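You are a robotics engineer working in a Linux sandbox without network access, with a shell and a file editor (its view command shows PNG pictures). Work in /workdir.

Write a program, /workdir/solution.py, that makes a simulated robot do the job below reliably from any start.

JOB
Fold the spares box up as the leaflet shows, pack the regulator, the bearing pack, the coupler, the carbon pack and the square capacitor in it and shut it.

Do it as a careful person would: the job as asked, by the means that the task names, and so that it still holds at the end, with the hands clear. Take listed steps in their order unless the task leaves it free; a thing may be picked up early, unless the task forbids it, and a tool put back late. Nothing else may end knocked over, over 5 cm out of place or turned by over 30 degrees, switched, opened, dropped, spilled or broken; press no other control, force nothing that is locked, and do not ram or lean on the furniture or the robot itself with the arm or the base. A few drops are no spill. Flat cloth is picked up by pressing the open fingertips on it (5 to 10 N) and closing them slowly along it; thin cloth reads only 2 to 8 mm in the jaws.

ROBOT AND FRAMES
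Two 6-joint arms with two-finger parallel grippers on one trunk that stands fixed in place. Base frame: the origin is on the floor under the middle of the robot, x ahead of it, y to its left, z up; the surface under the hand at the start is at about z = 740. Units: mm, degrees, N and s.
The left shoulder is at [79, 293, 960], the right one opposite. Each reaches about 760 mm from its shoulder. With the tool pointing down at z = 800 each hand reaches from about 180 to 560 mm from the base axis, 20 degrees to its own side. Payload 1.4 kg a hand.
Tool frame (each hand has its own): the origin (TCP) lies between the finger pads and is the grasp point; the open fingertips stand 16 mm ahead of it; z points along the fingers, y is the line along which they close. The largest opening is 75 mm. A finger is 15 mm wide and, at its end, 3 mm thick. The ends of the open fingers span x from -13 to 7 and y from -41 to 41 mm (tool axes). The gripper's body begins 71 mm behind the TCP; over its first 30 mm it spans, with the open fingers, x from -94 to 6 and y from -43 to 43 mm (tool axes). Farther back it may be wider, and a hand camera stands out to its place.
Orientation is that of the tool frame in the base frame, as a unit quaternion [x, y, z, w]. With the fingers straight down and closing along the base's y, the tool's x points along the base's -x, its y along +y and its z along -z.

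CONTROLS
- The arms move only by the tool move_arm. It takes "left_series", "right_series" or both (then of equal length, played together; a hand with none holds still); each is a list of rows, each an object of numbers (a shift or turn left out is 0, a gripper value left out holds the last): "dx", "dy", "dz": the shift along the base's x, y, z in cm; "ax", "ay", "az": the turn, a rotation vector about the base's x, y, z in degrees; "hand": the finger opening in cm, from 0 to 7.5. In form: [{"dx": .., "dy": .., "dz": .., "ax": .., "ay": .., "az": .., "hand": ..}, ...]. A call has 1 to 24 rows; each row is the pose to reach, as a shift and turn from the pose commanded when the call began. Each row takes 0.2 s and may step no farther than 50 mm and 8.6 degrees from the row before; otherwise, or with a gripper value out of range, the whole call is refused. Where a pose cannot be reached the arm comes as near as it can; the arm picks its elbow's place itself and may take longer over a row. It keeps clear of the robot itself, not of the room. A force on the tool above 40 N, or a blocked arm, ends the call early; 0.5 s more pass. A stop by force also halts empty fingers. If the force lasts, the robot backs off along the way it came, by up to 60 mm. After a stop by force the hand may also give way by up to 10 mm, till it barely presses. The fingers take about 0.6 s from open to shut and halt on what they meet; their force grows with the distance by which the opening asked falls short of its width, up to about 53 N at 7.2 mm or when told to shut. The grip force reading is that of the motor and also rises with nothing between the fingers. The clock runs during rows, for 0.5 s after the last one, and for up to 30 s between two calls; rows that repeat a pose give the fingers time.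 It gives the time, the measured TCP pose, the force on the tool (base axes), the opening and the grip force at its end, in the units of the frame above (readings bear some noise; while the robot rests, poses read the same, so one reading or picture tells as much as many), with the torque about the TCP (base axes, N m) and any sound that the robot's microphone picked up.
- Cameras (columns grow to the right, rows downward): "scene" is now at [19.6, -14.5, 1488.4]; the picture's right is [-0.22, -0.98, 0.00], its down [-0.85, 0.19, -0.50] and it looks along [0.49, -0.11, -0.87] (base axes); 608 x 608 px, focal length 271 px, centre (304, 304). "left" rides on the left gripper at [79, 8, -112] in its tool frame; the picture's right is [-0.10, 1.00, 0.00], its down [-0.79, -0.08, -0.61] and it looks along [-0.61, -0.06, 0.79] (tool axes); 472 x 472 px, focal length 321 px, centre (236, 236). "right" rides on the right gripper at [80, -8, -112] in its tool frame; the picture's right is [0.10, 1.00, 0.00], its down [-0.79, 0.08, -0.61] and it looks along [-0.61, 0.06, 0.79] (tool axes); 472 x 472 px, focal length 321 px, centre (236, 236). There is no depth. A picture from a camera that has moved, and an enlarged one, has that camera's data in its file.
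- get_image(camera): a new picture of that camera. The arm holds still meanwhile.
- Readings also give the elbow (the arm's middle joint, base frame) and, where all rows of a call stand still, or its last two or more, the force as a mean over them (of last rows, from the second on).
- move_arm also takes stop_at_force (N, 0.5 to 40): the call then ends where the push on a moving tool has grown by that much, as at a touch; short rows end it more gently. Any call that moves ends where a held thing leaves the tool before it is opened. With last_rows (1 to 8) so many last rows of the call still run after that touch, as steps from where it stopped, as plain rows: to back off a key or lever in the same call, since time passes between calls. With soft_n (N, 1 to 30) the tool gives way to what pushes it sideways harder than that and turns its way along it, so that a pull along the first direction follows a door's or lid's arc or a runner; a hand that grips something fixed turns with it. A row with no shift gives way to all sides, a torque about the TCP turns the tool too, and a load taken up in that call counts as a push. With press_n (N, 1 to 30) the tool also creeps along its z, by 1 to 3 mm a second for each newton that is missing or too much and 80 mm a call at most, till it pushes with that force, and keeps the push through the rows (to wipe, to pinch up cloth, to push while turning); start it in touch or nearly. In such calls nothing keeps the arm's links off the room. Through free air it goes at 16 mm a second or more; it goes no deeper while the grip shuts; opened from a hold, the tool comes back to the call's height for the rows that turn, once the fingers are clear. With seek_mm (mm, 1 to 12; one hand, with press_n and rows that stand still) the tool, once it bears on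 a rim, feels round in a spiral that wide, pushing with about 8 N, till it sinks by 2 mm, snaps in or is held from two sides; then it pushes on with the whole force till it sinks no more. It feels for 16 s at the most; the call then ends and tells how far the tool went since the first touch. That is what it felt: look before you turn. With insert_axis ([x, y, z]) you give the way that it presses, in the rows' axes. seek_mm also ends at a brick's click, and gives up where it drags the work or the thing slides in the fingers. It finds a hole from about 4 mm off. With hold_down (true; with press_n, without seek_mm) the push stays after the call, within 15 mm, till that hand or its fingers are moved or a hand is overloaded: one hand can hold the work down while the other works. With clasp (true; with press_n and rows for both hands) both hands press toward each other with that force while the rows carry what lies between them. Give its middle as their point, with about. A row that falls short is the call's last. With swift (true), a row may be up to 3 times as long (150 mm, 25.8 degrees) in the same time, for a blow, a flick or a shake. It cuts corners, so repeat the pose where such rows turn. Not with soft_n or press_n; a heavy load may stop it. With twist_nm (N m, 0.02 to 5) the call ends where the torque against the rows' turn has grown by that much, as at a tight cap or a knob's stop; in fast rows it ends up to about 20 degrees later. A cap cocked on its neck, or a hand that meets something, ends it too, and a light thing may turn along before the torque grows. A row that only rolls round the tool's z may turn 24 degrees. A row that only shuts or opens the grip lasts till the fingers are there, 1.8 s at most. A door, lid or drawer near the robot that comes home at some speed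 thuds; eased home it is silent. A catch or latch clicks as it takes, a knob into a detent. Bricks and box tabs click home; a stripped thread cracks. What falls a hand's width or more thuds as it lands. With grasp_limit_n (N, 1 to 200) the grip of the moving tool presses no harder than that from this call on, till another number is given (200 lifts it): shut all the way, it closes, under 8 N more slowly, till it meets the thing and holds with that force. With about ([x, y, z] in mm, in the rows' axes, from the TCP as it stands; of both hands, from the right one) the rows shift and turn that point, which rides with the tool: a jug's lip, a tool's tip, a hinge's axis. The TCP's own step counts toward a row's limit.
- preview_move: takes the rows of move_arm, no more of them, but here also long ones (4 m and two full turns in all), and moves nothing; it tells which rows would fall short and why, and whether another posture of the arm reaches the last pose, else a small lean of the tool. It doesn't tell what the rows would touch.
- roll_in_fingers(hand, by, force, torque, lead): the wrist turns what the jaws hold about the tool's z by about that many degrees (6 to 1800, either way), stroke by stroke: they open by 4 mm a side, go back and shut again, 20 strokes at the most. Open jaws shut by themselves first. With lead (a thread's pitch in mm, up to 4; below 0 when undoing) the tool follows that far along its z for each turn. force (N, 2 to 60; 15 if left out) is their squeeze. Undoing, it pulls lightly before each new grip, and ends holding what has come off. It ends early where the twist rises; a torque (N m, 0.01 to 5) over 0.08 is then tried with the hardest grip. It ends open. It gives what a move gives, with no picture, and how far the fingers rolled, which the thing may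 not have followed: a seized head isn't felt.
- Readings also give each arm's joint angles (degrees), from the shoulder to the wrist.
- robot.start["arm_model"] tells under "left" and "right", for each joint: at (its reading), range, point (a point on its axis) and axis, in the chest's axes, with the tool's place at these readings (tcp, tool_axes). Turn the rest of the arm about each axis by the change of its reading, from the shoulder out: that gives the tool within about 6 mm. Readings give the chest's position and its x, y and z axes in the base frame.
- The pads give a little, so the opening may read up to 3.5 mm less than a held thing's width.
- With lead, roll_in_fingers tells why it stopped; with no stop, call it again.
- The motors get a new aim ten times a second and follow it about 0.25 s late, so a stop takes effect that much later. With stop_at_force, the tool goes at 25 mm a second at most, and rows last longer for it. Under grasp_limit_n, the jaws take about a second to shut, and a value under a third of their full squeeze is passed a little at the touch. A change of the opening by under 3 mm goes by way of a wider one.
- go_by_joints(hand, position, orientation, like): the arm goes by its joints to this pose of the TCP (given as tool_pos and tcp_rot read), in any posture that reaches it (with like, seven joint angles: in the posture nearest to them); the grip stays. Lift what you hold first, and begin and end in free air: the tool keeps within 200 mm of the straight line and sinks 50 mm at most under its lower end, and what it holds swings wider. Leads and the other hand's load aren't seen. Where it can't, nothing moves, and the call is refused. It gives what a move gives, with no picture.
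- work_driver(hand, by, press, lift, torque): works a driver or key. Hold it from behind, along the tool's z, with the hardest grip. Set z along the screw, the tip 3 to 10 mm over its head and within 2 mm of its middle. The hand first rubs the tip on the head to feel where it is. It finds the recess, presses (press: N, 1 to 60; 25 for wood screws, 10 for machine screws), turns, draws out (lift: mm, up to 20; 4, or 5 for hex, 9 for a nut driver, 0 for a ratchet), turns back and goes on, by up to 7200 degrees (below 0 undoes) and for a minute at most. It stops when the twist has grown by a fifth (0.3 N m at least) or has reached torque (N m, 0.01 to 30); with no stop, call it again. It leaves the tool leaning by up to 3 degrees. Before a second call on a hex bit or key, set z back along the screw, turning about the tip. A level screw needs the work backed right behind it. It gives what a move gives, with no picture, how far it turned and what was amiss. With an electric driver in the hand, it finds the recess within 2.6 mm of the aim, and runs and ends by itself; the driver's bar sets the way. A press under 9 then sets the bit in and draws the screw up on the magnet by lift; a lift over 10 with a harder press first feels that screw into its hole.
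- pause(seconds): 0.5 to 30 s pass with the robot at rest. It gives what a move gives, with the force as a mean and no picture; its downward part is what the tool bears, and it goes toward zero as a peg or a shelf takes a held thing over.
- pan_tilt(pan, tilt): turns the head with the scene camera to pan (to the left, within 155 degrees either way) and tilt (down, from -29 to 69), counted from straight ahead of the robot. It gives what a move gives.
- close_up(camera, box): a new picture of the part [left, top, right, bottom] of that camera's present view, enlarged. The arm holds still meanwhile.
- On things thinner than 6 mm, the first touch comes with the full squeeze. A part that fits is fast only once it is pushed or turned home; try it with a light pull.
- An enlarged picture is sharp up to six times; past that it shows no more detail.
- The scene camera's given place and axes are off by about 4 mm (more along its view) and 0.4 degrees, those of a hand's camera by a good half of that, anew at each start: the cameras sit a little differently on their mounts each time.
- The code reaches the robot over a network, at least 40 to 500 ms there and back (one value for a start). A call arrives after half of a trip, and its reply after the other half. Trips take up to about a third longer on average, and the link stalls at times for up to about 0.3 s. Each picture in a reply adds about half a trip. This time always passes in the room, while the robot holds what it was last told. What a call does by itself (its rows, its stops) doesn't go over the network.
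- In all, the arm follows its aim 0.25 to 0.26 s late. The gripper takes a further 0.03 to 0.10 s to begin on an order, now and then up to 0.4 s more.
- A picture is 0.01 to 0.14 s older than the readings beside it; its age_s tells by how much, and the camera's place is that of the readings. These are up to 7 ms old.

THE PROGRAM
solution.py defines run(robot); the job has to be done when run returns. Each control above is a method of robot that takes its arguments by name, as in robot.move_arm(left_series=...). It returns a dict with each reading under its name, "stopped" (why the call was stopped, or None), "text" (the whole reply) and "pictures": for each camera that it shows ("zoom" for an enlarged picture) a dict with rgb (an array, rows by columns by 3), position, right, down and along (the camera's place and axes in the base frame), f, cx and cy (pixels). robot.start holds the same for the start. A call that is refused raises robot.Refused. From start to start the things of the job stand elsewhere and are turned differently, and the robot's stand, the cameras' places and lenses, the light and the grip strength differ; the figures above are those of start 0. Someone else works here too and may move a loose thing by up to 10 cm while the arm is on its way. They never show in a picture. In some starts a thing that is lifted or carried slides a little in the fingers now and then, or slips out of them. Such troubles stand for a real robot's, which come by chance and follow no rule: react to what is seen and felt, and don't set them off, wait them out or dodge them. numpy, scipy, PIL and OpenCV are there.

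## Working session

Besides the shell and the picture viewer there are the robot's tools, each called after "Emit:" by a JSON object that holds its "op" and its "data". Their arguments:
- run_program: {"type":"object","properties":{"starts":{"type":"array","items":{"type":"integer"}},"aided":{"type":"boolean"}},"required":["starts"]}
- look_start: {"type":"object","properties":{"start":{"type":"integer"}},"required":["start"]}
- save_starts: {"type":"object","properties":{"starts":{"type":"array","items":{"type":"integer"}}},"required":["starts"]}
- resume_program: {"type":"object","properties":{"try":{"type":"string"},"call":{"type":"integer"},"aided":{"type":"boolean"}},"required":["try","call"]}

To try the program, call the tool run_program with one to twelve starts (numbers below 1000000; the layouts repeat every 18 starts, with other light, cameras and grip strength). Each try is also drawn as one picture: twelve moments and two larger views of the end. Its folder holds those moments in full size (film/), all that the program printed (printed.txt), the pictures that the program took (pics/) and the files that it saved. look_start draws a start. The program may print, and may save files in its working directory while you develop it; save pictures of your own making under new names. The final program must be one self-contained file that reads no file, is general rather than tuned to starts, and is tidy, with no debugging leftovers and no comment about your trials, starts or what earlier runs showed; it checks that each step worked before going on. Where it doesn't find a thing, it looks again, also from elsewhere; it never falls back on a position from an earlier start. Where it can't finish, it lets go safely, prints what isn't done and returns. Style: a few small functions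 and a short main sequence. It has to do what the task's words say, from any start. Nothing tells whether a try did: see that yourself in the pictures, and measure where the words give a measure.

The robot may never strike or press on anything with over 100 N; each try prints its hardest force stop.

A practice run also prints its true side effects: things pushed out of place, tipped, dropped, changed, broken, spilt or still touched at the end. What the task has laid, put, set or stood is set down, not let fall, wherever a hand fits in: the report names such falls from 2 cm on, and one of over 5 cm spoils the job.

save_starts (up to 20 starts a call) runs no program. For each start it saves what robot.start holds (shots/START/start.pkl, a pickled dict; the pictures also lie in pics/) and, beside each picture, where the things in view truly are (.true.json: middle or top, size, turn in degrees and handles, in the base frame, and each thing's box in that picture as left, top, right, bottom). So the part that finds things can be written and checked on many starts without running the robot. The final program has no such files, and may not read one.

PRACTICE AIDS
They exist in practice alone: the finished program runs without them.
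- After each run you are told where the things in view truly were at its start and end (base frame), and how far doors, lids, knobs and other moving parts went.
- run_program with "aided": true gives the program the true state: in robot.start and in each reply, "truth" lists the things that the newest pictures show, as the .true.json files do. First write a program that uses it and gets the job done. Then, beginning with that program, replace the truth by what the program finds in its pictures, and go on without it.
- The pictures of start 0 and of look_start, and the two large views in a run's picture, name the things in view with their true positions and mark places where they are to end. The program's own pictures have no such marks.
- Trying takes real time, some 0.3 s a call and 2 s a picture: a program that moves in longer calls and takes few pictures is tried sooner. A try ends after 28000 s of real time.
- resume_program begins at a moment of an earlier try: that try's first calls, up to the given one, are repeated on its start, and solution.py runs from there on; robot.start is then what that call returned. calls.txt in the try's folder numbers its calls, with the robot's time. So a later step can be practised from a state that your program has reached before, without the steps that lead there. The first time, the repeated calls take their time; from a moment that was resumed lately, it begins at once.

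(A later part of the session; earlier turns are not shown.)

```bash
cd /workdir && cat b.sh && wc -l src/*.py && cat src/lid.py
```

```text
cd /workdir; cat src/k.py src/box.py src/rig.py src/see.py src/plan.py src/survey.py src/fold.py src/push.py src/swing.py src/lid.py src/pack.py src/main.py src/dev.py src/e.py > solution.py; python3 tools/chk.py
   104 src/box.py
    75 src/dev.py
    11 src/e.py
   190 src/fold.py
    81 src/k.py
    95 src/lid.py
   122 src/main.py
   181 src/pack.py
   180 src/plan.py
    89 src/push.py
   179 src/rig.py
   232 src/see.py
   236 src/survey.py
   242 src/swing.py
  2017 total


def clamp_path(state, side, **how):
    """Take the tray by its double front wall, lean out of the lid's way with one fingertip left as a stop, and leave."""
    at = stance(state, "front wall", **how)
    return ([at((-3, 90), 0, 40), at((-3, 31), 0, 40), at((-3, 31), 0, 0)],
            [at((2, 32), 0, 28, 1), at((3, 38), 16, 40, 1), at((3, 40), 32, 40, 1, (-1, 0)), at((3, 40), 42, 24, 1, (-1.5, 0))],
            [at((12, 50), 42, 24, 1), at((52, 68), 30, 24, 1), at((52, 150), 0, 24, 1)])


def on_lid(wall, lid, far):
    return polar(48, wall) + polar(far, wall + lid)


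def lid_path(state, side, **how):
    """Shut fingers come from behind the lid's edge, raise the back wall by it, and bring the lid over."""
    at, walls = stance(state, "back wall", **how), np.linspace(state[ANGLE["back wall"]], 90, 6)

    def behind(wall, lid, gap=3):
        lean, short = np.interp(wall + lid, (35, 83, 120, 148), (42, 26, 26, 44)), np.interp(lid, (10, 43), (32, 78))
        face = max(wall + lid, 98 - lean)
        tip = on_lid(wall, lid, 153) - polar(short, face) + polar(gap, face - 90)
        return at(tip + polar(max(0, 6 - tip[1]) * 1.2, 90 - lean), lean, 0, force=polar(1.7, face + 90))
    start = behind(walls[0], -2, 14)
    return ([raised(drawn_back(start, 45), 60), drawn_back(start, 45), drawn_back(start, 0)],
            [behind(*angles) for angles in [*zip(walls, np.linspace(0, 10, 6)), (90, 20)]],
            [behind(90, lid) for lid in (32, 43, 51, 58)])


def backing_path(state, side, lean, whole=False, **how):
    """Shut fingers stand on the table behind the box; the whole path also leads there from the lid, and away."""
    at = stance(state, "back wall", **how)
    come = [at((-25, 110), 40, 0), at((30, 85), lean, 0), at((26, 10), lean, 0)]
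    stand = [at((10, 6), lean, 0), at((10, -1), lean, 0, force=(0, -17))]
    return (come, stand, [at((18, 6), lean, 0), at((30, 90), lean, 0)]) if whole else (stand,)


def tuck_path(state, side, **how):
    """One open finger keeps the lid down, the other presses the lid flap in, and together they take it into the box."""
    at = partial(stance(state, "front wall", **how), finger=-1)
    spot = lambda lid, far: polar(far, 90 - lid) + (-163, 50)
    return ([at((-66, 155), 0, 75), at(spot(65, 107), -2, 75, force=(0, -1))],
            [at(spot(66, 96), -3, 70, force=(-1.5, -1)), at(spot(66, 86), -3, 62, force=(-3.5, -1))],
            [at(spot(73, 86), 2, 62, force=(-3.5, -1)), at(spot(80, 86), 7, 62, force=(-3.5, -2))],
            [at(spot(81, 86), 7, 75, force=(0, -2)), at(spot(86, 86), 0, 75, force=(0, -6)), at(spot(92, 86), -5, 75, force=(0, -10))],
            [at(spot(88, 86), -5, 75), at((-82, 130), 0, 75)])


LID_PUSHES = dict(along=[0], flip=(0, 180), skew=range(-30, 31, 10))
TUCKS = dict(LID_PUSHES, along=(-40, 0, 40))


def shut_planner(rig):
    """A planner for the four parts that the two hands play in shutting the lid."""
    def planner(state):
        lift = plans(rig, state, lid_path, LID_PUSHES, NAMES)[0]
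        lift = lift._replace(score=min(lift.score, rig.room.inside_edge(panel_frames(state)["floor"][1]) - 105))
        if lift.score < -5:
            return [lift]
        front = [other(lift.side)]
        clamp = plans(rig, state, clamp_path, dict(LID_PUSHES, skew=range(-40, 41, 10)), NAMES, front, swept(lift.side, lift.path(state)[1], 5))[0]
        beside = swept(lift.side, lift.path(state)[2][-1:], 10)
        tuck = best(plan._replace(score=min(plan.score, ease(rig, plan.side, plan.path(state)[0], beside)))
                    for plan in plans(rig, state, tuck_path, TUCKS, NAMES, front))
        beside = swept(tuck.side, sum(tuck.path(state)[:4], []), 15)
        return lift, clamp, tuck, plans(rig, state, backing_path, dict(TUCKS, lean=(8, 16, 24)), NAMES, [lift.side], beside)[0]
    return planner


def shut(rig, name):
    lift, clamp, tuck, backing = arrange(rig, shut_planner(rig))
    front, rear = clamp.side, lift.side
    take, lean_out, leave = approach(rig, clamp)
    rig.move(front, take, 12, grip=25, rest=6)
    reach, up, over = approach(rig, lift)
    for side, stage, pace in (rear, reach, 15), (rear, up, 10), (front, lean_out, 8), (rear, over, 8), (front, leave, 15):
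        rig.move(side, stage, pace)
        tell(rig, "lid", side)
    ajar = with_angles(rig.state, {"back wall": 90, "lid": 55, **dict.fromkeys(EARS, 90)})
    if estimate(rig, [hand_view(rig, front), box_view(rig)], [unsettled(rig, ajar, "lid", 10)]) < 0.3:
        raise Trouble("the box is not where it was")
    above, on_top = tuck.path(rig.state)[0]
    rig.move(front, [above], 15)
    estimate(rig, [hand_view(rig, front)])
    (_, on_top), *press, off = tuck.path(rig.state)
    rig.move(front, [on_top], 8)
    come, stand, go = backing.path(rig.state, whole=True)
    rig.move(rear, come + stand, 12)
    for step in sum(press, []):
        rig.move(front, [step], 6, rest=1)
        tell(rig, "tuck", front)
    rig.robot.pause(seconds=10)
    rig.move(rear, go, 12)
    rig.move(front, off, 12)
    return {"lid": 89, "lid flap": 90}
```

```bash
cd /workdir && cat src/k.py src/box.py src/rig.py
```

```text
import re
from collections import namedtuple
from contextlib import contextmanager, suppress
from functools import partial
from itertools import product

import cv2
import numpy as np
from scipy.spatial.distance import cdist
from scipy.spatial.transform import Rotation

HANDS = ("left", "right")
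X, Y, Z = np.eye(3)
CROSS = np.cross(np.eye(3)[:, None], np.eye(3))
TABLE = 740.0
PLATE, CHEST, TRUNK = np.array([[(-70, -y, z), (x, y, 893)] for x, y, z in ((156, 410, 880), (156, 410, 780), (70, 70, 0))])
BASE = {"left": np.array([60.0, 300, 960]), "right": np.array([60.0, -300, 960])}
Q_LOW, Q_HIGH = np.array([-148, -88, -88, -88, -88, -118]), np.array([148, 118, 85, 88, 88, 118])
LINKS = np.array([[20, 0, 0], [0, 0, 264], [245, 0, 60], [74, 0, 0], [0, 0, 0], [182.3, 0, -44]])
AXES = np.array([Z, Y, Y, Y, -Z, X])
FLANGE = np.array([[0, 0, 1], [0, 1, 0], [-1, 0, 0.0]])


def unit(v):
    return v / np.linalg.norm(v, axis=-1, keepdims=True)


def rot(axis, degrees):
    """Rotation matrices about one axis, for one angle or an array of them."""
    k, t = axis @ CROSS, np.radians(degrees)[..., None, None]
    return np.eye(3) + np.sin(t) * k + (1 - np.cos(t)) * (k @ k)


def polar(radius, degrees):
    return radius * rot(Z, degrees)[..., :2, 0]


def heading(v):
    return np.degrees(np.arctan2(v[..., 1], v[..., 0]))


def best(found):
    return max(found, key=lambda one: one.score)


def rotvec(R):
    return Rotation.from_matrix(R).as_rotvec(degrees=True)


def turn(v):
    return Rotation.from_rotvec(v, degrees=True).as_matrix()


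def forward(side, q):
    """Fingertip position, tool axes, joint points and joint axes for joint angles (..., 6)."""
    p, R = np.broadcast_to(BASE[side], q.shape[:-1] + (3,)), np.eye(3)
    points, axes = [], []
    for i in range(6):
        R = R @ rot(AXES[i], q[..., i])
        points.append(p)
        axes.append(R @ AXES[i])
        p = p + R @ LINKS[i]
    return p, R @ FLANGE, np.stack(points, -2), np.stack(axes, -2)


def inverse(side, p, R):
    """Joint angles for fingertip poses, and how many degrees they stay inside the limits."""
    R = R @ FLANGE.T
    w = p - R @ LINKS[5] - BASE[side]
    pan = np.degrees(np.arctan2(w[..., 1], w[..., 0]))
    M = rot(Z, -pan) @ R
    pitch = np.arctan2(-M[..., 2, 0], M[..., 0, 0])
    a = np.hypot(w[..., 0], w[..., 1]) - LINKS[0, 0] - LINKS[3, 0] * np.cos(pitch)
    b = w[..., 2] + LINKS[3, 0] * np.sin(pitch)
    upper, fore, span = LINKS[1, 2], np.linalg.norm(LINKS[2]), np.hypot(a, b)
    bend = np.arccos(np.clip((span**2 - upper**2 - fore**2) / (2 * upper * fore), -1, 1))
    shoulder = np.arctan2(a, b) - np.arctan2(fore * np.sin(bend), upper + fore * np.cos(bend))
    elbow = bend - np.arctan2(LINKS[2, 0], LINKS[2, 2])
    q = np.degrees(np.stack([np.radians(pan), shoulder, elbow, pitch - shoulder - elbow,
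                             -np.arcsin(np.clip(M[..., 1, 0], -1, 1)), np.arctan2(-M[..., 1, 2], M[..., 1, 1])], -1))
    return q, np.minimum(np.minimum(q - Q_LOW, Q_HIGH - q).min(-1), (upper + fore - span - 5) / 2)


def span(x0, x1, y0, y1):
    return [(x0, y0), (x1, y0), (x1, y1), (x0, y1)]


def both_halves(half):
    return half + [(-x, y) for x, y in half[::-1]]


# The flat blank, x to its right side and y to the lid: panel, parent, way out of the parent, crease, outline.
CARD = 3.0
PANELS = {
    "floor": (None, Y, 0, span(-91.5, 91.5, -81.5, 81.5)),
    "front wall": ("floor", -Y, 81.5, span(-92.5, 92.5, -129.6, -81.5)),
    "wall top": ("front wall", -Y, 129.6, span(-89.3, 89.3, -136.2, -129.6)),
    "inner wall": ("wall top", -Y, 136.2,
                   both_halves([(32, -183), (35, -186), (66, -186), (69, -183), (86, -183), (89, -136.2)])),
    "back wall": ("floor", Y, 81.5, span(-92.5, 92.5, 81.5, 129.6)),
    "lid": ("back wall", Y, 129.6, span(-86.5, 86.5, 129.6, 282.6)),
    "lid flap": ("lid", Y, 282.6, both_halves([(83, 282.6), (71, 324)])),
}
for _hand, _x in (("right", 1), ("left", -1)):
    for _name, _parent, _out, _crease, _outline in (
            ("side", "floor", X * _x, 91.5, span(91.5, 139.8, -78.2, 78.2)),
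            ("front ear", _hand + " side", -Y, 78.2,
             [(95.3, -138.7), (128.5, -138.7), (138, -118), (138, -78.2), (95, -78.2)]),
            ("back ear", _hand + " side", Y, 78.2, [(95, 78.2), (138, 78.2), (138, 114), (128, 134), (95, 134)]),
            ("lid wing", "lid", X * _x, 86.5, [(86.5, 136), (95, 138), (102.5, 143), (110, 150.5), (119, 163.5),
                                               (127.4, 180), (127.4, 261.5), (86.5, 278)])):
        PANELS[f"{_hand} {_name}"] = (_parent, _out, _crease, [(x * _x, y) for x, y in _outline[::_x]])
NAMES = list(PANELS)
SIDES, EARS, WINGS = ([name for name in NAMES if kind in name] for kind in ("side", "ear", "wing"))
TRAY = [name for name in NAMES if "lid" not in name]
FRONT = {"front wall": 90, "wall top": 81, "inner wall": 98, **{name: 90 for name in SIDES + EARS if "back" not in name}}
SLOTS = [span(32, 68.5, -78.2, -73), span(-68.5, -32, -78.2, -73)]

# The estimated state: the box's place and turn, its crease angles, how far each shoulder and the head's camera
# are shifted and turned, and how far each joint is from its reading.
PLACE = [0, 1, 2]
ANGLE = {name: 2 + i for i, name in enumerate(NAMES) if i}
BOX = PLACE + list(ANGLE.values())
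MOUNT = {name: list(range(17 + 6 * i, 23 + 6 * i)) for i, name in enumerate(HANDS + ("scene",))}
ERROR = {side: list(range(35 + 6 * i, 41 + 6 * i)) for i, side in enumerate(HANDS)}
FIRST_STATE = np.r_[np.zeros(17), [0, 0, 0, 0, -0.9, 0] * 2, np.zeros(6), [0, 0.5, 0.3, 0, 0, 0] * 2]
FIRST_DOUBT = np.r_[6, 6, 2, np.full(14, 0.1), [10, 4, 2.5, 0.3, 0.3, 0.1] * 2, 3, 3, 4, 0.3, 0.3, 0.3, [0.4, 0.4, 0.4, 2.2, 1.8, 2] * 2]
FINE = np.r_[2, 2, 0.6, np.full(14, 2.5), np.full(18, 99), [99, 99, 99, 0.4, 0.4, 0.6] * 2]


def panel_frames(state):
    """For each panel the turn and shift that take its flat coordinates into the room."""
    frames = {"floor": (rot(Z, state[2]), np.array([state[0], state[1], TABLE + CARD / 2]))}
    for name in NAMES[1:]:
        parent, out, crease, _ = PANELS[name]
        R, t = frames[parent]
        fold = rot(CROSS[2] @ out, state[ANGLE[name]])
        frames[name] = R @ fold, t + R @ (out - fold @ out) * crease
    return frames


def outline_points(outline, step):
    """Points along a polygon and their outward normals."""
    corners = np.c_[np.array(outline, float), np.zeros(len(outline))]
    for a, b in zip(corners, np.roll(corners, -1, 0)):
        n = int(np.linalg.norm(b - a) / step)
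        for k in range(n):
            yield a + (b - a) * (k + 0.5) / n, unit(np.cross(b - a, Z))


def draw_blank():
    """A map of the flat blank at 2 cells a mm that holds each panel's number, and -1 beside the card."""
    cells = np.full((1400, 1400), -1, np.int32)
    for i, outline in [(i, PANELS[name][3]) for i, name in enumerate(NAMES)] + [(-1, slot) for slot in SLOTS]:
        cv2.fillPoly(cells, [np.round(np.array(outline) * 2 + 700).astype(np.int32)], i)
    return cells


BLANK = draw_blank()


def panel_at(flat):
    cell = np.clip(np.round(flat[..., :2] * 2 + 700), 0, 1399).astype(int)
    return BLANK[cell[..., 1], cell[..., 0]]


RIM = [(i, p, n) for i, name in enumerate(NAMES) for p, n in outline_points(PANELS[name][3], 4.5)]
RIM += [(0, p, -n) for slot in SLOTS for p, n in outline_points(slot, 4.5)]
RIM_PANEL, RIM_POINT, RIM_NORMAL = map(np.array, zip(*RIM))
RIM_CUT = panel_at(RIM_POINT + 1.2 * RIM_NORMAL) < 0


def on_panels(state, panel, flat):
    R, t = map(np.array, zip(*panel_frames(state).values()))
    return np.einsum("nij,nj->ni", R[panel], flat) + t[panel]


def card_hits(state, eye, points):
    """For each panel, the share of the way from the eye to each point at which the sight line meets it."""
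    hits = []
    for i, (R, t) in enumerate(panel_frames(state).values()):
        start, way = (eye - t) @ R, (points - eye) @ R
        share = -start[2] / (way[:, 2] + 1e-9)
        hits.append(np.where((share > 0) & (panel_at(start + way * share[:, None]) == i), share, np.inf))
    return np.array(hits)


Step = namedtuple("Step", "tip axes width force", defaults=(np.zeros(3),))
STIFFNESS = np.radians([80, 80, 80, 10, 10, 10]) * 1000
BACKLASH = np.array([0.18, 0.1, 0, 0.11, 0.1, 0.08])


class Trouble(Exception):
    """A step did not work."""


def other(side):
    return HANDS[side == "left"]


def joint_load(side, q, force):
    """How far the soft joints must be aimed past their place for a force at the fingertips, and the share of it that they manage."""
    tip, _, points, axes = forward(side, q)
    levers = np.cross(axes, tip[..., None, :] - points)
    load = (levers * force[..., None, :]).sum(-1) / STIFFNESS
    share = 105 / np.maximum(105, np.linalg.norm((np.radians(load)[..., None] * levers).sum(-2), axis=-1))
    return load * share[..., None], share


def drag(q, way):
    """How far the joints trail their aims, for the way that each has last turned."""
    reach = np.hypot(*(forward("left", q)[2][4] - BASE["left"])[:2])
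    return way * (0.35, 0.1 + reach / 275, 1.04, 1.35, 1, 0.83) + (0, -0.2, -0.3, 0.25, 0, 0)


class Arm:
    """What one arm reads and what it was last told."""

    def __init__(self, side, reply):
        self.side, self.way, self.camera_shift, self.unsure = side, np.zeros(6), np.zeros(3), False
        self.read(reply)
        self.width = self.jaws = self.opening
        self.relax()

    def read(self, reply):
        self.axes = Rotation.from_quat(reply[self.side + "_tcp_rot"]).as_matrix()
        self.tcp = np.array(reply[self.side + "_tool_pos"])
        motors = inverse(self.side, self.tcp + 16 * self.axes[:, 2], self.axes)[0]
        self.q = self.expected = motors + self.play(motors)
        self.opening, self.grip = reply[self.side + "_width"], reply[self.side + "_gripper_force"]
        self.force, self.moment = np.array(reply[self.side + "_ft_force"]), np.array(reply[self.side + "_moment"])

    def play(self, q):
        """How far the links hang and trail behind their motors."""
        return 0.85 * np.cos(np.radians(q[1:4].sum())) * np.eye(6)[3] - BACKLASH * self.way

    def relax(self):
        self.goal, self.load, self.told, self.aim = self.q, np.zeros(6), self.q, (self.tcp, self.axes)

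    def aims(self, goal, load, width, count):
        """Joint aims and openings on the way to a goal, each set ahead by the friction and the load."""
        for share in np.arange(1, count + 1) / count:
            q = self.goal + (goal - self.goal) * share
            self.way, self.expected = np.clip(self.way + (q - self.expected) / 0.15, -1, 1), q
            told = q - self.play(q) + drag(q, self.way) + self.load + (load - self.load) * share
            yield np.clip(told, Q_LOW + 0.5, Q_HIGH - 0.5), self.width + (width - self.width) * share
        self.goal, self.load, self.width = goal, load, width

    def bridged(self, aims):
        """The aims, with more put in where a row would be too long."""
        return [(q, width) for start, (end, width) in zip([self.told] + [q for q, _ in aims], aims)
                for q in np.linspace(start, end, rows_between(self.side, start, end, 44, 8) + 1)[1:]]

    def rows(self, aims):
        """Rows for move_arm."""
        rows, (start, start_axes) = [], self.aim
        for self.told, width in aims:
            tip, axes = forward(self.side, self.told)[:2]
            self.aim = tip - 16 * axes[:, 2], axes
            self.jaws = np.clip(width, 0, 75) if abs(width - self.jaws) > 3.1 or width >= 75 else self.jaws
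            values = *(self.aim[0] - start) / 10, *rotvec(axes @ start_axes.T), self.jaws / 10
            rows.append(dict(zip(("dx", "dy", "dz", "ax", "ay", "az", "hand"), map(float, values))))
        return rows


def rows_between(side, a, b, mm, degrees):
    tip, axes = forward(side, np.array([a, b]))[:2]
    angle = max(np.linalg.norm(rotvec(axes[1] @ axes[0].T)), np.abs(a - b).max())
    return int(max(np.linalg.norm(tip[1] - tip[0]) / mm, angle / degrees)) + 1


def true_pose(state, side, q):
    tip, axes = forward(side, q + state[ERROR[side]])[:2]
    shift, R = state[MOUNT[side][:3]], turn(state[MOUNT[side][3:]])
    return R @ (tip - BASE[side]) + BASE[side] + shift, R @ axes


def readings_for(state, side, step):
    shift, R = state[MOUNT[side][:3]], turn(state[MOUNT[side][3:]])
    return inverse(side, R.T @ (step.tip - BASE[side] - shift) + BASE[side], R.T @ step.axes)[0] - state[ERROR[side]]


class Rig:
    """The robot, and what is known of it and of the box."""

    def __init__(self, robot):
        self.robot = robot
        self.arms = {side: Arm(side, robot.start) for side in HANDS}
        self.state, self.spread = FIRST_STATE.copy(), np.diag(FIRST_DOUBT**2)
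        self.room, self.packed, self.clicks, self.setbacks = None, [], 0, 0

    def doubt(self, index, by):
        self.spread[index, index] += np.square(by)

    def joints(self, side):
        return inverse(side, *self.tool(side)[:2])[0]

    def tool(self, side):
        return Step(*true_pose(self.state, side, self.arms[side].q), self.arms[side].opening)

    def read(self, reply):
        self.clicks += str(reply.get("heard")).count("click")
        for arm in self.arms.values():
            arm.read(reply)

    def send(self, side, aims, grip):
        """Play joint aims. If the robot goes slack for slipping card or for the resting arm, both take up their aims again."""
        arm, mate = self.arms[side], self.arms[other(side)]
        while aims:
            aims, held = arm.bridged(aims), [(mate.told, mate.width)]
            reply = self.robot.move_arm(**{side + "_series": arm.rows(aims[:24])}, grasp_limit_n=grip)
            self.read(reply)
            stop = reply["stopped"] or ""
            if "left the tool" in stop or f"({mate.side} hand): the arm was blocked" in stop:
                note(self, "SLACK " + stop[17:50])
                for each in (arm, mate):
                    each.told, each.aim = each.q, (each.tcp, each.axes)
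                self.send(mate.side, held, 200)
            elif stop or "out of reach" in reply["text"]:
                self.recover(side, bool(stop))
                raise Trouble(f"the {side} arm was stopped: {stop or reply['text'].split('as the arm can')[1][:100]}")
            aims = aims[int(re.search(r"row (\d+)|$", stop)[1] or 24):]
        if arm.unsure:
            self.recover(side, False)

    def recover(self, side, slack):
        """Find out what the arms are told after a call that ended early."""
        arm = self.arms[side]
        arm.unsure = not slack
        if slack:
            self.arms[other(side)].relax()
        for shift in () if slack else (10 * Z, 20 * unit(BASE[side] * Y), 20 * X, -10 * Z, 30 * Z):
            with suppress(self.robot.Refused):
                self.read(self.robot.go_by_joints(hand=side, position=(arm.tcp + shift).tolist(),
                                                  orientation=Rotation.from_matrix(arm.axes).as_quat().tolist()))
                arm.unsure = False
                break
        arm.relax()

    def move(self, side, steps, pace=30, grip=200, rest=0):
        """Take a hand through the steps at so many mm a row."""
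        arm, aims = self.arms[side], []
        for step in steps:
            goal = readings_for(self.state, side, step)
            load = joint_load(side, goal + self.state[ERROR[side]], step.force)[0]
            count = rows_between(side, arm.goal + arm.load / 3, goal + load / 3, pace, min(7, pace / 2))
            aims += arm.aims(goal, load, step.width, count)
        self.send(side, aims + aims[-1:] * rest, grip)

    def guide(self, side, steps, most, lift):
        """Take a hand through the steps against a load, pushing harder or less as it lags or leads."""
        force = steps[0].force
        for step in steps:
            for _ in range(3):
                force = np.minimum(force, (most, most, lift))
                force *= min(1, most / (np.linalg.norm(force) + 1e-9))
                self.move(side, [step._replace(force=force)], 10)
                tip, _, points, axes = forward(side, self.joints(side))
                levers, miss = np.cross(axes, tip - points), step.tip - tip
                force = force + np.linalg.solve(levers.T @ (levers / np.degrees(STIFFNESS)[:, None]), miss)
                if np.linalg.norm(miss) < 2.5:
                    break
        tell(self, "guide", side)
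        return force
```

```bash
cd /workdir && cat src/see.py src/plan.py
```

```text
class View:
    """One picture with its camera, whose place is corrected by the estimated errors."""

    def __init__(self, rig, camera, shot):
        self.camera, self.rgb, self.f = camera, np.asarray(shot["rgb"]), shot["f"]
        self.centre = np.array([shot["cx"], shot["cy"]]) - 0.5
        self.eye = np.array(shot["position"], float)
        self.axes = np.array([shot["right"], shot["down"], shot["along"]]).T
        if camera in HANDS:
            arm = rig.arms[camera]
            self.eye, self.axes, self.q = (self.eye - arm.tcp) @ arm.axes - 16 * Z + arm.camera_shift, arm.axes.T @ self.axes, arm.q
        self.smooth = cv2.GaussianBlur(self.rgb.astype(np.float32), (0, 0), 0.8)
        self.covered = self.hidden(rig)
        light = self.smooth.sum(2) + 20
        yellow = self.smooth @ np.float32([10, 10, -20]) / light
        self.card = np.clip(yellow - np.median((yellow - np.sign(yellow - 0.9))[self.covered == 0]), -1, 1)
        self.weigh_up(rig, np.dstack([np.log(light) / 0.12, self.card / 0.8])[::2, ::2])

    def weigh_up(self, rig, shades):
        """For every other pixel: its sight line, and how much it speaks for card there and for an edge below and beside it."""
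        spots = (np.dstack(np.indices(shades.shape[:2])[::-1]) * 2 - self.centre) / self.f
        self.rays = np.dstack([spots, np.ones(shades.shape[:2])]).astype(np.float32)
        eye, axes = self.pose(rig.state)
        sight, clear = self.rays @ axes.T, self.covered[::2, ::2] == 0
        on_table = rig.room.inside_edge(eye + sight * (TABLE - eye[2]) / sight[..., 2:]) > 0 if rig.room else 1
        self.worth = np.minimum(self.card[::2, ::2], on_table) * clear
        steps = [np.linalg.norm(shades - np.roll(shades, 1, axis), axis=2) for axis in (0, 1)]
        self.edges = [(cv2.GaussianBlur(np.minimum(step, 1.5), (0, 0), 1) - 0.3) * clear for step in steps]

    def pose(self, state):
        if self.camera == "scene":
            return self.eye + state[MOUNT["scene"][:3]], turn(state[MOUNT["scene"][3:]]) @ self.axes
        tip, axes = true_pose(state, self.camera, self.q)
        return tip + axes @ self.eye, axes @ self.axes

    def project(self, state, points):
        eye, axes = self.pose(state)
        local = (points - eye) @ axes
        return self.centre + self.f * local[..., :2] / np.maximum(local[..., 2:], 1)

    def hidden(self, rig):
        """The pixels that the robot itself may cover."""
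        mask, state = np.zeros(self.rgb.shape[:2], np.uint8), rig.state
        eye, axes = self.pose(state)
        for side in HANDS:
            for centre, radius in zip(*standing(rig, side)):
                if side != self.camera and (centre - eye) @ axes[:, 2] > radius + 15:
                    ring = self.project(state, centre + (radius + 8) * SPHERE)
                    cv2.fillConvexPoly(mask, cv2.convexHull(ring.astype(np.int32)), 1)
        if self.camera == "scene":
            plate = np.c_[span(-70, 162, -415, 415), np.full(4, 893)]
            cv2.fillConvexPoly(mask, self.project(state, plate).astype(np.int32), 1)
        else:
            tip, R, width, _ = rig.tool(self.camera)
            for solid in (FINGER + width / 2 * Y, (FINGER + width / 2 * Y) * (1, -1, 1), PALM):
                cv2.fillConvexPoly(mask, cv2.convexHull(self.project(state, tip + solid @ R.T).astype(np.int32)), 1)
        return mask


SPHERE = unit(np.array([p for p in np.ndindex(4, 4, 4)]) - 1.5)
FINGER = np.array([(x, y, z) for back, thick, z in ((-10, 6, 4), (-54, 18, -46), (-98, 30, -76)) for x in (10, back) for y in (-4, thick)])
PALM = np.array(list(product((-98, 10), (-72, 72), (-68, -100))))
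FINGER_BALLS = np.array([[0, 2, -7, 7], [-8, 4, -28, 14], [-22, 8, -58, 24], [-65, 8, -72, 20]])
HAND_BALLS = np.array([[-14, 24, -102, 26], [-14, -24, -102, 26], [-74, 24, -102, 26], [-74, -24, -102, 26],
                       [-44, 0, -140, 34], [80, 0, -128, 24], [40, 0, -130, 14]])


def balls(side, q, width):
    """Centres and radii of balls that cover an arm, fingers first."""
    tip, R, points, axes = forward(side, q)
    centres = [tip + R @ (x, y * s, z) + R[..., 1] * np.asarray(width)[..., None] * s / 2
               for x, y, z, _ in FINGER_BALLS for s in (1, -1)]
    centres += [tip + R @ ball[:3] for ball in HAND_BALLS]
    shoulder, elbow, wrist, hub = (points[..., i, :] for i in range(1, 5))
    centres += [hub, hub - 60 * axes[..., 4, :], wrist + 25 * axes[..., 3, :], wrist - 25 * axes[..., 3, :]]
    centres += [wrist + (elbow - wrist) * t for t in (0.2, 0.4, 0.6, 0.8, 1)]
    centres += [elbow + (shoulder - elbow) * t for t in (0.25, 0.5, 0.75, 1)]
    radii = np.r_[FINGER_BALLS[:, 3].repeat(2), HAND_BALLS[:, 3], 36, 38, 38, 38, 42, 45, 50, 60, 65, 50, 50, 50, 55]
    return np.stack(centres, -2), radii


def sample(image, pixels, outside):
    pixels = pixels.astype(np.float32)
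    return cv2.remap(image, pixels[..., 0], pixels[..., 1], cv2.INTER_LINEAR, borderValue=outside)


def render(view, state):
    """Which panel every other pixel should show (-1 for none), and how unlike any two panels should look."""
    eye, axes = view.pose(state)
    shape, rays = view.worth.shape, view.rays.reshape(-1, 3)
    nearest, shown, faces = np.zeros(len(rays), np.float32), np.full(len(rays), -1, np.int8), []
    for i, (R, t) in enumerate(panel_frames(state).values()):
        R, t = axes.T @ R, (t - eye) @ axes
        corners = PANELS[NAMES[i]][3] @ R.T[:2] + t
        pixels = view.centre + view.f * corners[:, :2] / np.maximum(corners[:, 2:], 5)
        inside = np.flatnonzero(cv2.fillPoly(np.zeros(shape, np.uint8), [np.int32(pixels * 4)], 1, shift=3).view(bool))
        nearness = rays.take(inside, 0) @ np.float32(R[:, 2] / (t @ R[:, 2]))
        first = nearness > nearest[inside]
        nearest[inside[first]], shown[inside[first]] = nearness[first], i
        faces.append(R[:, 2] * np.sign(t @ R[:, 2]))
    return shown.reshape(shape), np.minimum(1, cdist(*[faces + [0 * Z]] * 2))


def agreement(views, state):
    """How well some pictures show card and edges where the state has them."""
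    score = 0
    for view in views:
        shown, unlike = render(view, state)
        score += view.worth[shown >= 0].sum() / 100
        for axis, edges in enumerate(view.edges):
            beside = np.roll(shown, 1, axis)
            border = np.flatnonzero(shown != beside)
            score += unlike[shown.flat[border], beside.flat[border]] @ edges.flat[border] / 10
    return score


def visible_rim(view, state):
    """The rim points in sight, each on the face that forms the outline, with its normal in the picture."""
    eye = view.pose(state)[0]
    at = lambda shift: on_panels(state, RIM_PANEL, RIM_POINT + shift)
    middle = at(0)
    sight = unit(middle - eye)
    outward = unit(np.cross(at(np.cross(Z, RIM_NORMAL)) - middle, sight))
    outward *= np.sign(((at(RIM_NORMAL) - middle) * outward).sum(1))[:, None]
    up = ((at(Z) - middle) * outward).sum(1)[:, None]
    ahead = ((at(RIM_NORMAL) - middle) * outward).sum(1)[:, None]
    shift = CARD / 2 * np.where(RIM_CUT[:, None], np.sign(up) * Z, up * Z + ahead * RIM_NORMAL)
    point = at(shift)
    pixels = view.project(state, point)
    normal = unit(view.project(state, point + outward) - pixels + 1e-9)
    first = np.minimum(*[card_hits(state, eye, point + outward * mm).min(0) for mm in (0.7, 3.5)])
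    return RIM_POINT + shift, pixels, normal, first


def match_rim(view, state, reach):
    """Pairs of a point on the card's outline and the edge found for it within so many pixels."""
    flat, pixels, normal, behind = visible_rim(view, state)
    along = np.arange(-reach - 1, reach + 1.1, 0.5)
    line = pixels[:, None] + along[:, None] * normal[:, None]
    card = np.where(sample(view.covered, line, 1) > 0, np.nan, sample(view.card, line, np.nan))
    drop = np.nan_to_num(card[:, :-4] - card[:, 4:])
    due = np.isinf(behind) & ~np.isnan(card[:, len(along) // 2])
    found, edge = due & (drop.max(1) > 0.5), pixels + along[drop.argmax(1) + 2, None] * normal
    return RIM_PANEL[found], flat[found], edge[found], normal[found], due.sum()


def fit(views, state, prior, spread):
    """Refine a state until the card's outline lies on the edges in the pictures. Give it, its spread and the share that does."""
    weight = np.linalg.inv(spread)
    for reach in (10, 6, 4, 3):
        matches = [match_rim(view, state, reach) for view in views]
        miss = lambda s: np.concatenate([((view.project(s, on_panels(s, panel, flat)) - edge) * normal).sum(1)
                                         for view, (panel, flat, edge, normal, _) in zip(views, matches)])
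        base = miss(state)
        slope = np.array([(miss(state + 0.01 * e) - base) / 0.01 for e in np.eye(len(state))]).T
        change = np.zeros(len(state))
        for scale in np.geomspace(reach, max(0.7, reach / 8), 6):
            trust = slope.T / (1 + ((base + slope @ change) / scale) ** 2) / max(3, reach) ** 2
            change = np.linalg.solve(trust @ slope + weight, weight @ (prior - state) - trust @ base)
        state = state + change
    fitting, due = np.sum(np.abs(base + slope @ change) < 1.5), sum(match[-1] for match in matches)
    return state, np.linalg.inv(trust @ slope + weight), (fitting + 10) / (due + 10)


def scene_view(rig, points):
    """An enlarged picture from the head that holds these points."""
    pixels = rig.overview.project(rig.state, points)
    size = len(rig.overview.rgb)
    side = int(np.clip(np.ptp(pixels, axis=0).max() + 24, size / 6, size))
    left, top = np.clip((pixels.min(0) + pixels.max(0) - side) / 2, 0, size - side).astype(int).tolist()
    reply = rig.robot.close_up(camera="scene", box=[left, top, left + side, top + side])
    return View(rig, "scene", reply["pictures"]["zoom"])


def picture(rig, camera):
    return View(rig, camera, rig.robot.get_image(camera=camera)["pictures"][camera])


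def hand_view(rig, side):
    rig.doubt(ERROR[side], [0.13, 0.13, 0.13, 0.22, 0.22, 0.22])
    return picture(rig, side)


def search(views, guess, doubt):
    """Set the doubtful numbers of a state, one at a time and ever more finely, to what agrees best with the pictures."""
    state, wrists = guess, [i for view in views for i in ERROR.get(view.camera, [])]
    from_head = [view for view in views if view.camera == "scene"]
    if from_head:
        state = max((placed(guess, guess[PLACE] + doubt[PLACE] * (x, y, 0)) for x, y in product(range(-3, 4), repeat=2)),
                    key=partial(agreement, from_head))
    for level, coarse in enumerate((2, 1.6, 1)):
        for i in PLACE + sorted([*ANGLE.values(), *wrists], key=lambda i: -doubt[i] / FINE[i]):
            if doubt[i] > FINE[i] * (1.5, 1, 1)[level]:
                step, angle = FINE[i] * coarse, i in ANGLE.values()
                count = int(max(1, 130 / step if angle and level == 1 and from_head else (3.5, 1.5, 0)[level] * doubt[i] / step))
                tries = state + np.outer(np.arange(-count, count + 1) * step, np.arange(len(state)) == i)
                tries = [each for each in tries if not angle or -4 < each[i] < 125 or each[i] == state[i]]
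                judges = from_head if from_head and i in PLACE and level < 2 else views
                state = max(tries, key=lambda s: agreement(judges, s) - np.log1p(((s[i] - guess[i]) / doubt[i]) ** 2 / 2))
    return state


def estimate(rig, views, priors=()):
    """Update the state from some pictures, by the prior that suits them best, and tell what share of the outline fits."""
    found = [(search(views, state, np.sqrt(np.diag(spread))), state, spread) for state, spread in priors or [(rig.state, rig.spread)]]
    state, prior, spread = max(found, key=lambda each: agreement(views, each[0]))
    state, spread, share = fit(views, state, with_angles(prior, {name: state[i] for name, i in ANGLE.items()}), spread)
    if share > 0.3:
        rig.state, rig.spread = state, spread
    judge(rig, share)
    return share


def box_view(rig):
    states = [rig.state] + [with_angles(rig.state, {"back wall": 70, "lid": 10})] * bool(rig.packed)
    return scene_view(rig, np.concatenate([on_panels(state, RIM_PANEL, RIM_POINT) for state in states]))


def camera_shift(views):
    """How far a hand's camera is from its given place, by where some of its pictures show the open fingertips."""
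    view, light = views[0], np.median([view.smooth.sum(2) for view in views], axis=0)
    across, misses = 0.04 * np.eye(3), 0
    for tip in np.array([(4.3, -39.6, 1), (4.3, 39.6, 1)]) - view.eye:
        spot = (tip @ view.axes)[:2] / (tip @ view.axes[:, 2])
        patch = cv2.getRectSubPix(light, (31, 31), tuple(view.centre + view.f * spot))
        finger = np.argwhere(largest(patch < (np.median(patch[:8]) + np.quantile(patch[-4:], 0.2)) / 2))
        top = finger[finger[:, 0] <= finger[0, 0] + 2].mean(0)[::-1] - 15
        sight = view.axes @ unit(np.r_[spot + top / view.f, 1])
        across, misses = across + np.eye(3) - np.outer(sight, sight), misses + tip - sight * (sight @ tip)
    return np.clip(np.linalg.solve(across, misses), -4, 4)


def to_block(points, low, high):
    return np.linalg.norm(points - np.clip(points, low, high), axis=-1)


def to_robot(points):
    return np.minimum(to_block(points, *CHEST), to_block(points, *TRUNK))


def off_plate(centres, radii):
    return (to_block(centres[..., 8:-4, :], *PLATE) - np.maximum(radii[8:-4], 40)).min(-1) - 34


def freedom(rig, side, q, width, avoid=None, beside=None):
    """The least room, in mm, that an arm has at these joint angles: to the robot, the room and what it must avoid."""
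    centres, radii = balls(side, q, width)
    room = np.minimum(off_plate(centres, radii), (rig.room.distance(centres[..., :-4, :]) - radii[:-4]).min(-1))
    room = np.minimum(room, 3 * (centres[..., 4:, 2] - TABLE - radii[4:] + 5).min(-1))
    for spots, size in filter(None, (avoid, beside, rig.room.things())):
        gaps = cdist(centres.reshape(-1, 3), spots) - size
        room = np.minimum(room, (gaps.min(1).reshape(centres.shape[:-1]) - radii).min(-1))
    return room


SPOTS = np.r_[RIM_POINT[::3], [(x, y, 0) for x in range(-60, 61, 30) for y in range(160, 270, 30)]]
SPOT_PANEL = np.r_[RIM_PANEL[::3], np.full(20, NAMES.index("lid"))]


def card_spots(state, but=()):
    """The raised panels, as things to keep clear of."""
    spots = on_panels(state, SPOT_PANEL, SPOTS)
    keep = (spots[:, 2] > TABLE + 8) & ~np.isin(SPOT_PANEL, [NAMES.index(name) for name in but])
    return (spots[keep], -6) if keep.any() else None


def postures(side, steps):
    """Joint angles, their slack, the openings and the forces along a path, or along many paths at once."""
    tips, axes, widths, forces = (np.stack(np.broadcast_arrays(*values), axis) for values, axis in zip(zip(*steps), (-2, -3, -1, -2)))
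    q, slack = inverse(side, tips, axes)
    return q, slack, np.broadcast_to(widths, slack.shape), forces


def ease(rig, side, steps, avoid=None, beside=None):
    """How easily an arm takes a path, from 0 (just so) to 20 (with room to spare)."""
    q, slack, widths, forces = postures(side, steps)
    score = np.array(np.minimum(2 * (slack.min(-1) - 2), 20))
    for room in (lambda q, widths: off_plate(*balls(side, q + joint_load(side, q, forces)[0], widths)),
                 lambda q, _: np.where(forces[:, 2] < -10, rig.room.inside_edge(forward(side, q)[0]) - 25, 99),
                 lambda q, _: np.interp(joint_load(side, q, forces)[1], (0.5, 0.85, 1), (-4, 3, 20)),
                 lambda q, widths: freedom(rig, side, q, widths, avoid, beside)):
        hopeful = score >= min(-10, score.max())
        score[hopeful] = np.minimum(score[hopeful], room(q[hopeful], widths[hopeful]).min(-1))
        score[~hopeful] -= 100
    return score


def swept(side, steps, margin):
    q, _, widths, _ = postures(side, steps)
    centres, radii = balls(side, q, widths)
    return centres.reshape(-1, 3), np.tile(radii, len(steps)) + margin


# A plan's path gives, for a state of the box, the hand's steps in stages.
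Plan = namedtuple("Plan", "score side path")
DISLIKE = dict(along=1.5, skew=8, lean=5, sway=3, first=1.5, last=4, x=1.5, y=2, twist=8, tilt=3, short=3)


def plans(rig, state, maker, choices, touches=(), sides=HANDS, beside=None):
    """The easiest ways, best first, to take a path: by which hand and with which of the choices."""
    table = np.array(list(product(*choices.values())), float)
    cost = np.abs(table) / (np.abs(table).max(0) + 1e-9) @ [DISLIKE.get(name, 0) for name in choices]
    cost, found = cost + rig.setbacks * np.random.default_rng(rig.setbacks).random(len(cost)) * 4, []
    for side in sides:
        steps = sum(maker(state, side, **dict(zip(choices, table.T))), [])
        scores = ease(rig, side, steps, card_spots(state, touches), beside) - (cost - cost.min())
        found += [Plan(scores[i], side, partial(maker, side=side, **dict(zip(choices, table[i])))) for i in np.argsort(-scores)[:5]]
    return sorted(found, key=lambda plan: -plan.score)


def worst(team):
    return min(plan.score for plan in team)


def single(rig, maker, choices, touches):
    """A planner for work that takes one hand."""
    return lambda state: plans(rig, state, maker, choices, touches)[:1]


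def standing(rig, side):
    return balls(side, rig.joints(side), rig.arms[side].opening)


def raised(step, by):
    return step._replace(tip=step.tip + by * Z, force=np.zeros(3))


def drawn_back(step, by):
    return step._replace(tip=step.tip - by * step.axes[..., 2], force=np.zeros(3))


def travel(rig, side, goal, grip=200):
    """Take a hand through free air to a pose, by the lowest way that is clear."""
    start, end = rig.joints(side), inverse(side, goal.tip, goal.axes)[0]
    ways, shares = [], np.r_[1:12, 11.6, 11.9, 12][:, None] / 12
    for lift, swing in product((0, 6, 12, 20, 30, 42), (0, 15, 35)):
        detour = np.array([swing * np.sign(BASE[side][1]), -lift, -lift / 4, lift / 2, 0, 0])
        q = start + (end - start) * (1 - np.cos(np.pi * shares)) / 2 + detour * np.sin(np.pi * shares)
        q = np.clip(q, Q_LOW + 2, Q_HIGH - 2)
        poses = forward(side, q)[:2]
        room = freedom(rig, side, q, np.full(len(q), goal.width), card_spots(rig.state), standing(rig, other(side)))
        room[inverse(side, *poses)[1] < 0] = -100
        ways.append((np.sum(np.minimum(room - 25, 0) ** 2 + np.maximum(60 - room, 0) / 3) + lift + swing, poses))
    pace = np.interp(min(start[2], end[2]), (-45, -10), (22, 40))
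    rig.move(side, [Step(*pose, goal.width) for pose in zip(*min(ways, key=lambda way: way[0])[1])], pace, grip)


def parked(side, pan):
    return Step(*forward(side, np.array([pan, -45, 25, 55, 0, 0]))[:2], 75)


def parking(rig, side):
    return parked(side, heading(-rig.room.edge[0]) + (45 if side == "left" else 0))._replace(width=rig.arms[side].width)


def away(rig, side):
    return np.linalg.norm(parking(rig, side).tip - rig.tool(side).tip)


def park(rig, *sides):
    """Draw arms back to where they hide least of the table."""
    for side in sides:
        if away(rig, side) > 30:
            travel(rig, side, parking(rig, side))


def approach(rig, plan):
    """Go to the head of a planned path, look from there, and give the path for what is seen."""
    travel(rig, plan.side, plan.path(rig.state)[0][0])
    if estimate(rig, [hand_view(rig, plan.side)]) < 0.3:
        raise Trouble("the box is not where it was")
    return plan.path(rig.state)


def unsettled(rig, state, name, shove):
    """A state, and its spread after work on a flap that may have shoved the box by so many mm."""
    def doubt_of(each):
        if each in FRONT and state[ANGLE["inner wall"]] > 80:
            return 0.8
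        near = name is not None and each in family(name)
        return 30 if each == name else (3, 8)[near] if abs(state[ANGLE[each]]) > 4 else (0.4, 1)[near]
    spread = rig.spread.copy()
    spread[BOX] = spread[:, BOX] = 0
    spread[BOX, BOX] = np.square([shove, shove, 0.4 * shove, *map(doubt_of, ANGLE)])
    return state, spread


SPRUNG = {"lid": [{"back wall": wall, "lid": 22} for wall in (40, 60, 82)]}


def review(rig, name=None, hope=None):
    """See where the box is and whether it is folded as hoped: from where the hands have left off, and from the head."""
    views = [hand_view(rig, side) for side in HANDS if away(rig, side) > 30]
    park(rig, *HANDS)
    guesses = [rig.state] + [with_angles(rig.state, angles) for angles in (hope, *SPRUNG.get(name, ())) if angles]
    near, far = ([unsettled(rig, guess, name, shove) for guess in guesses for shove in shoves] for shoves in ([10], [20, 45]))
    if estimate(rig, views + [box_view(rig)], near) < 0.6 and estimate(rig, [box_view(rig)], far) < 0.4:
        find_box(rig, name)
    tell(rig, "RESULT")


def withdraw(rig):
    """Let go with both hands and lift them clear."""
    for side in HANDS:
        here = rig.tool(side)
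        if here.tip[2] < TABLE + 130:
            loose = here._replace(width=min(75, here.width + 14))
            ways = [[loose, raised(drawn_back(loose, back), up)] for back, up in ((0, 90), (45, 55), (80, 0), (35, 20))]
            with suppress(Trouble):
                rig.move(side, max(ways, key=lambda way: min(5, ease(rig, side, way[1:]))), 12)
```

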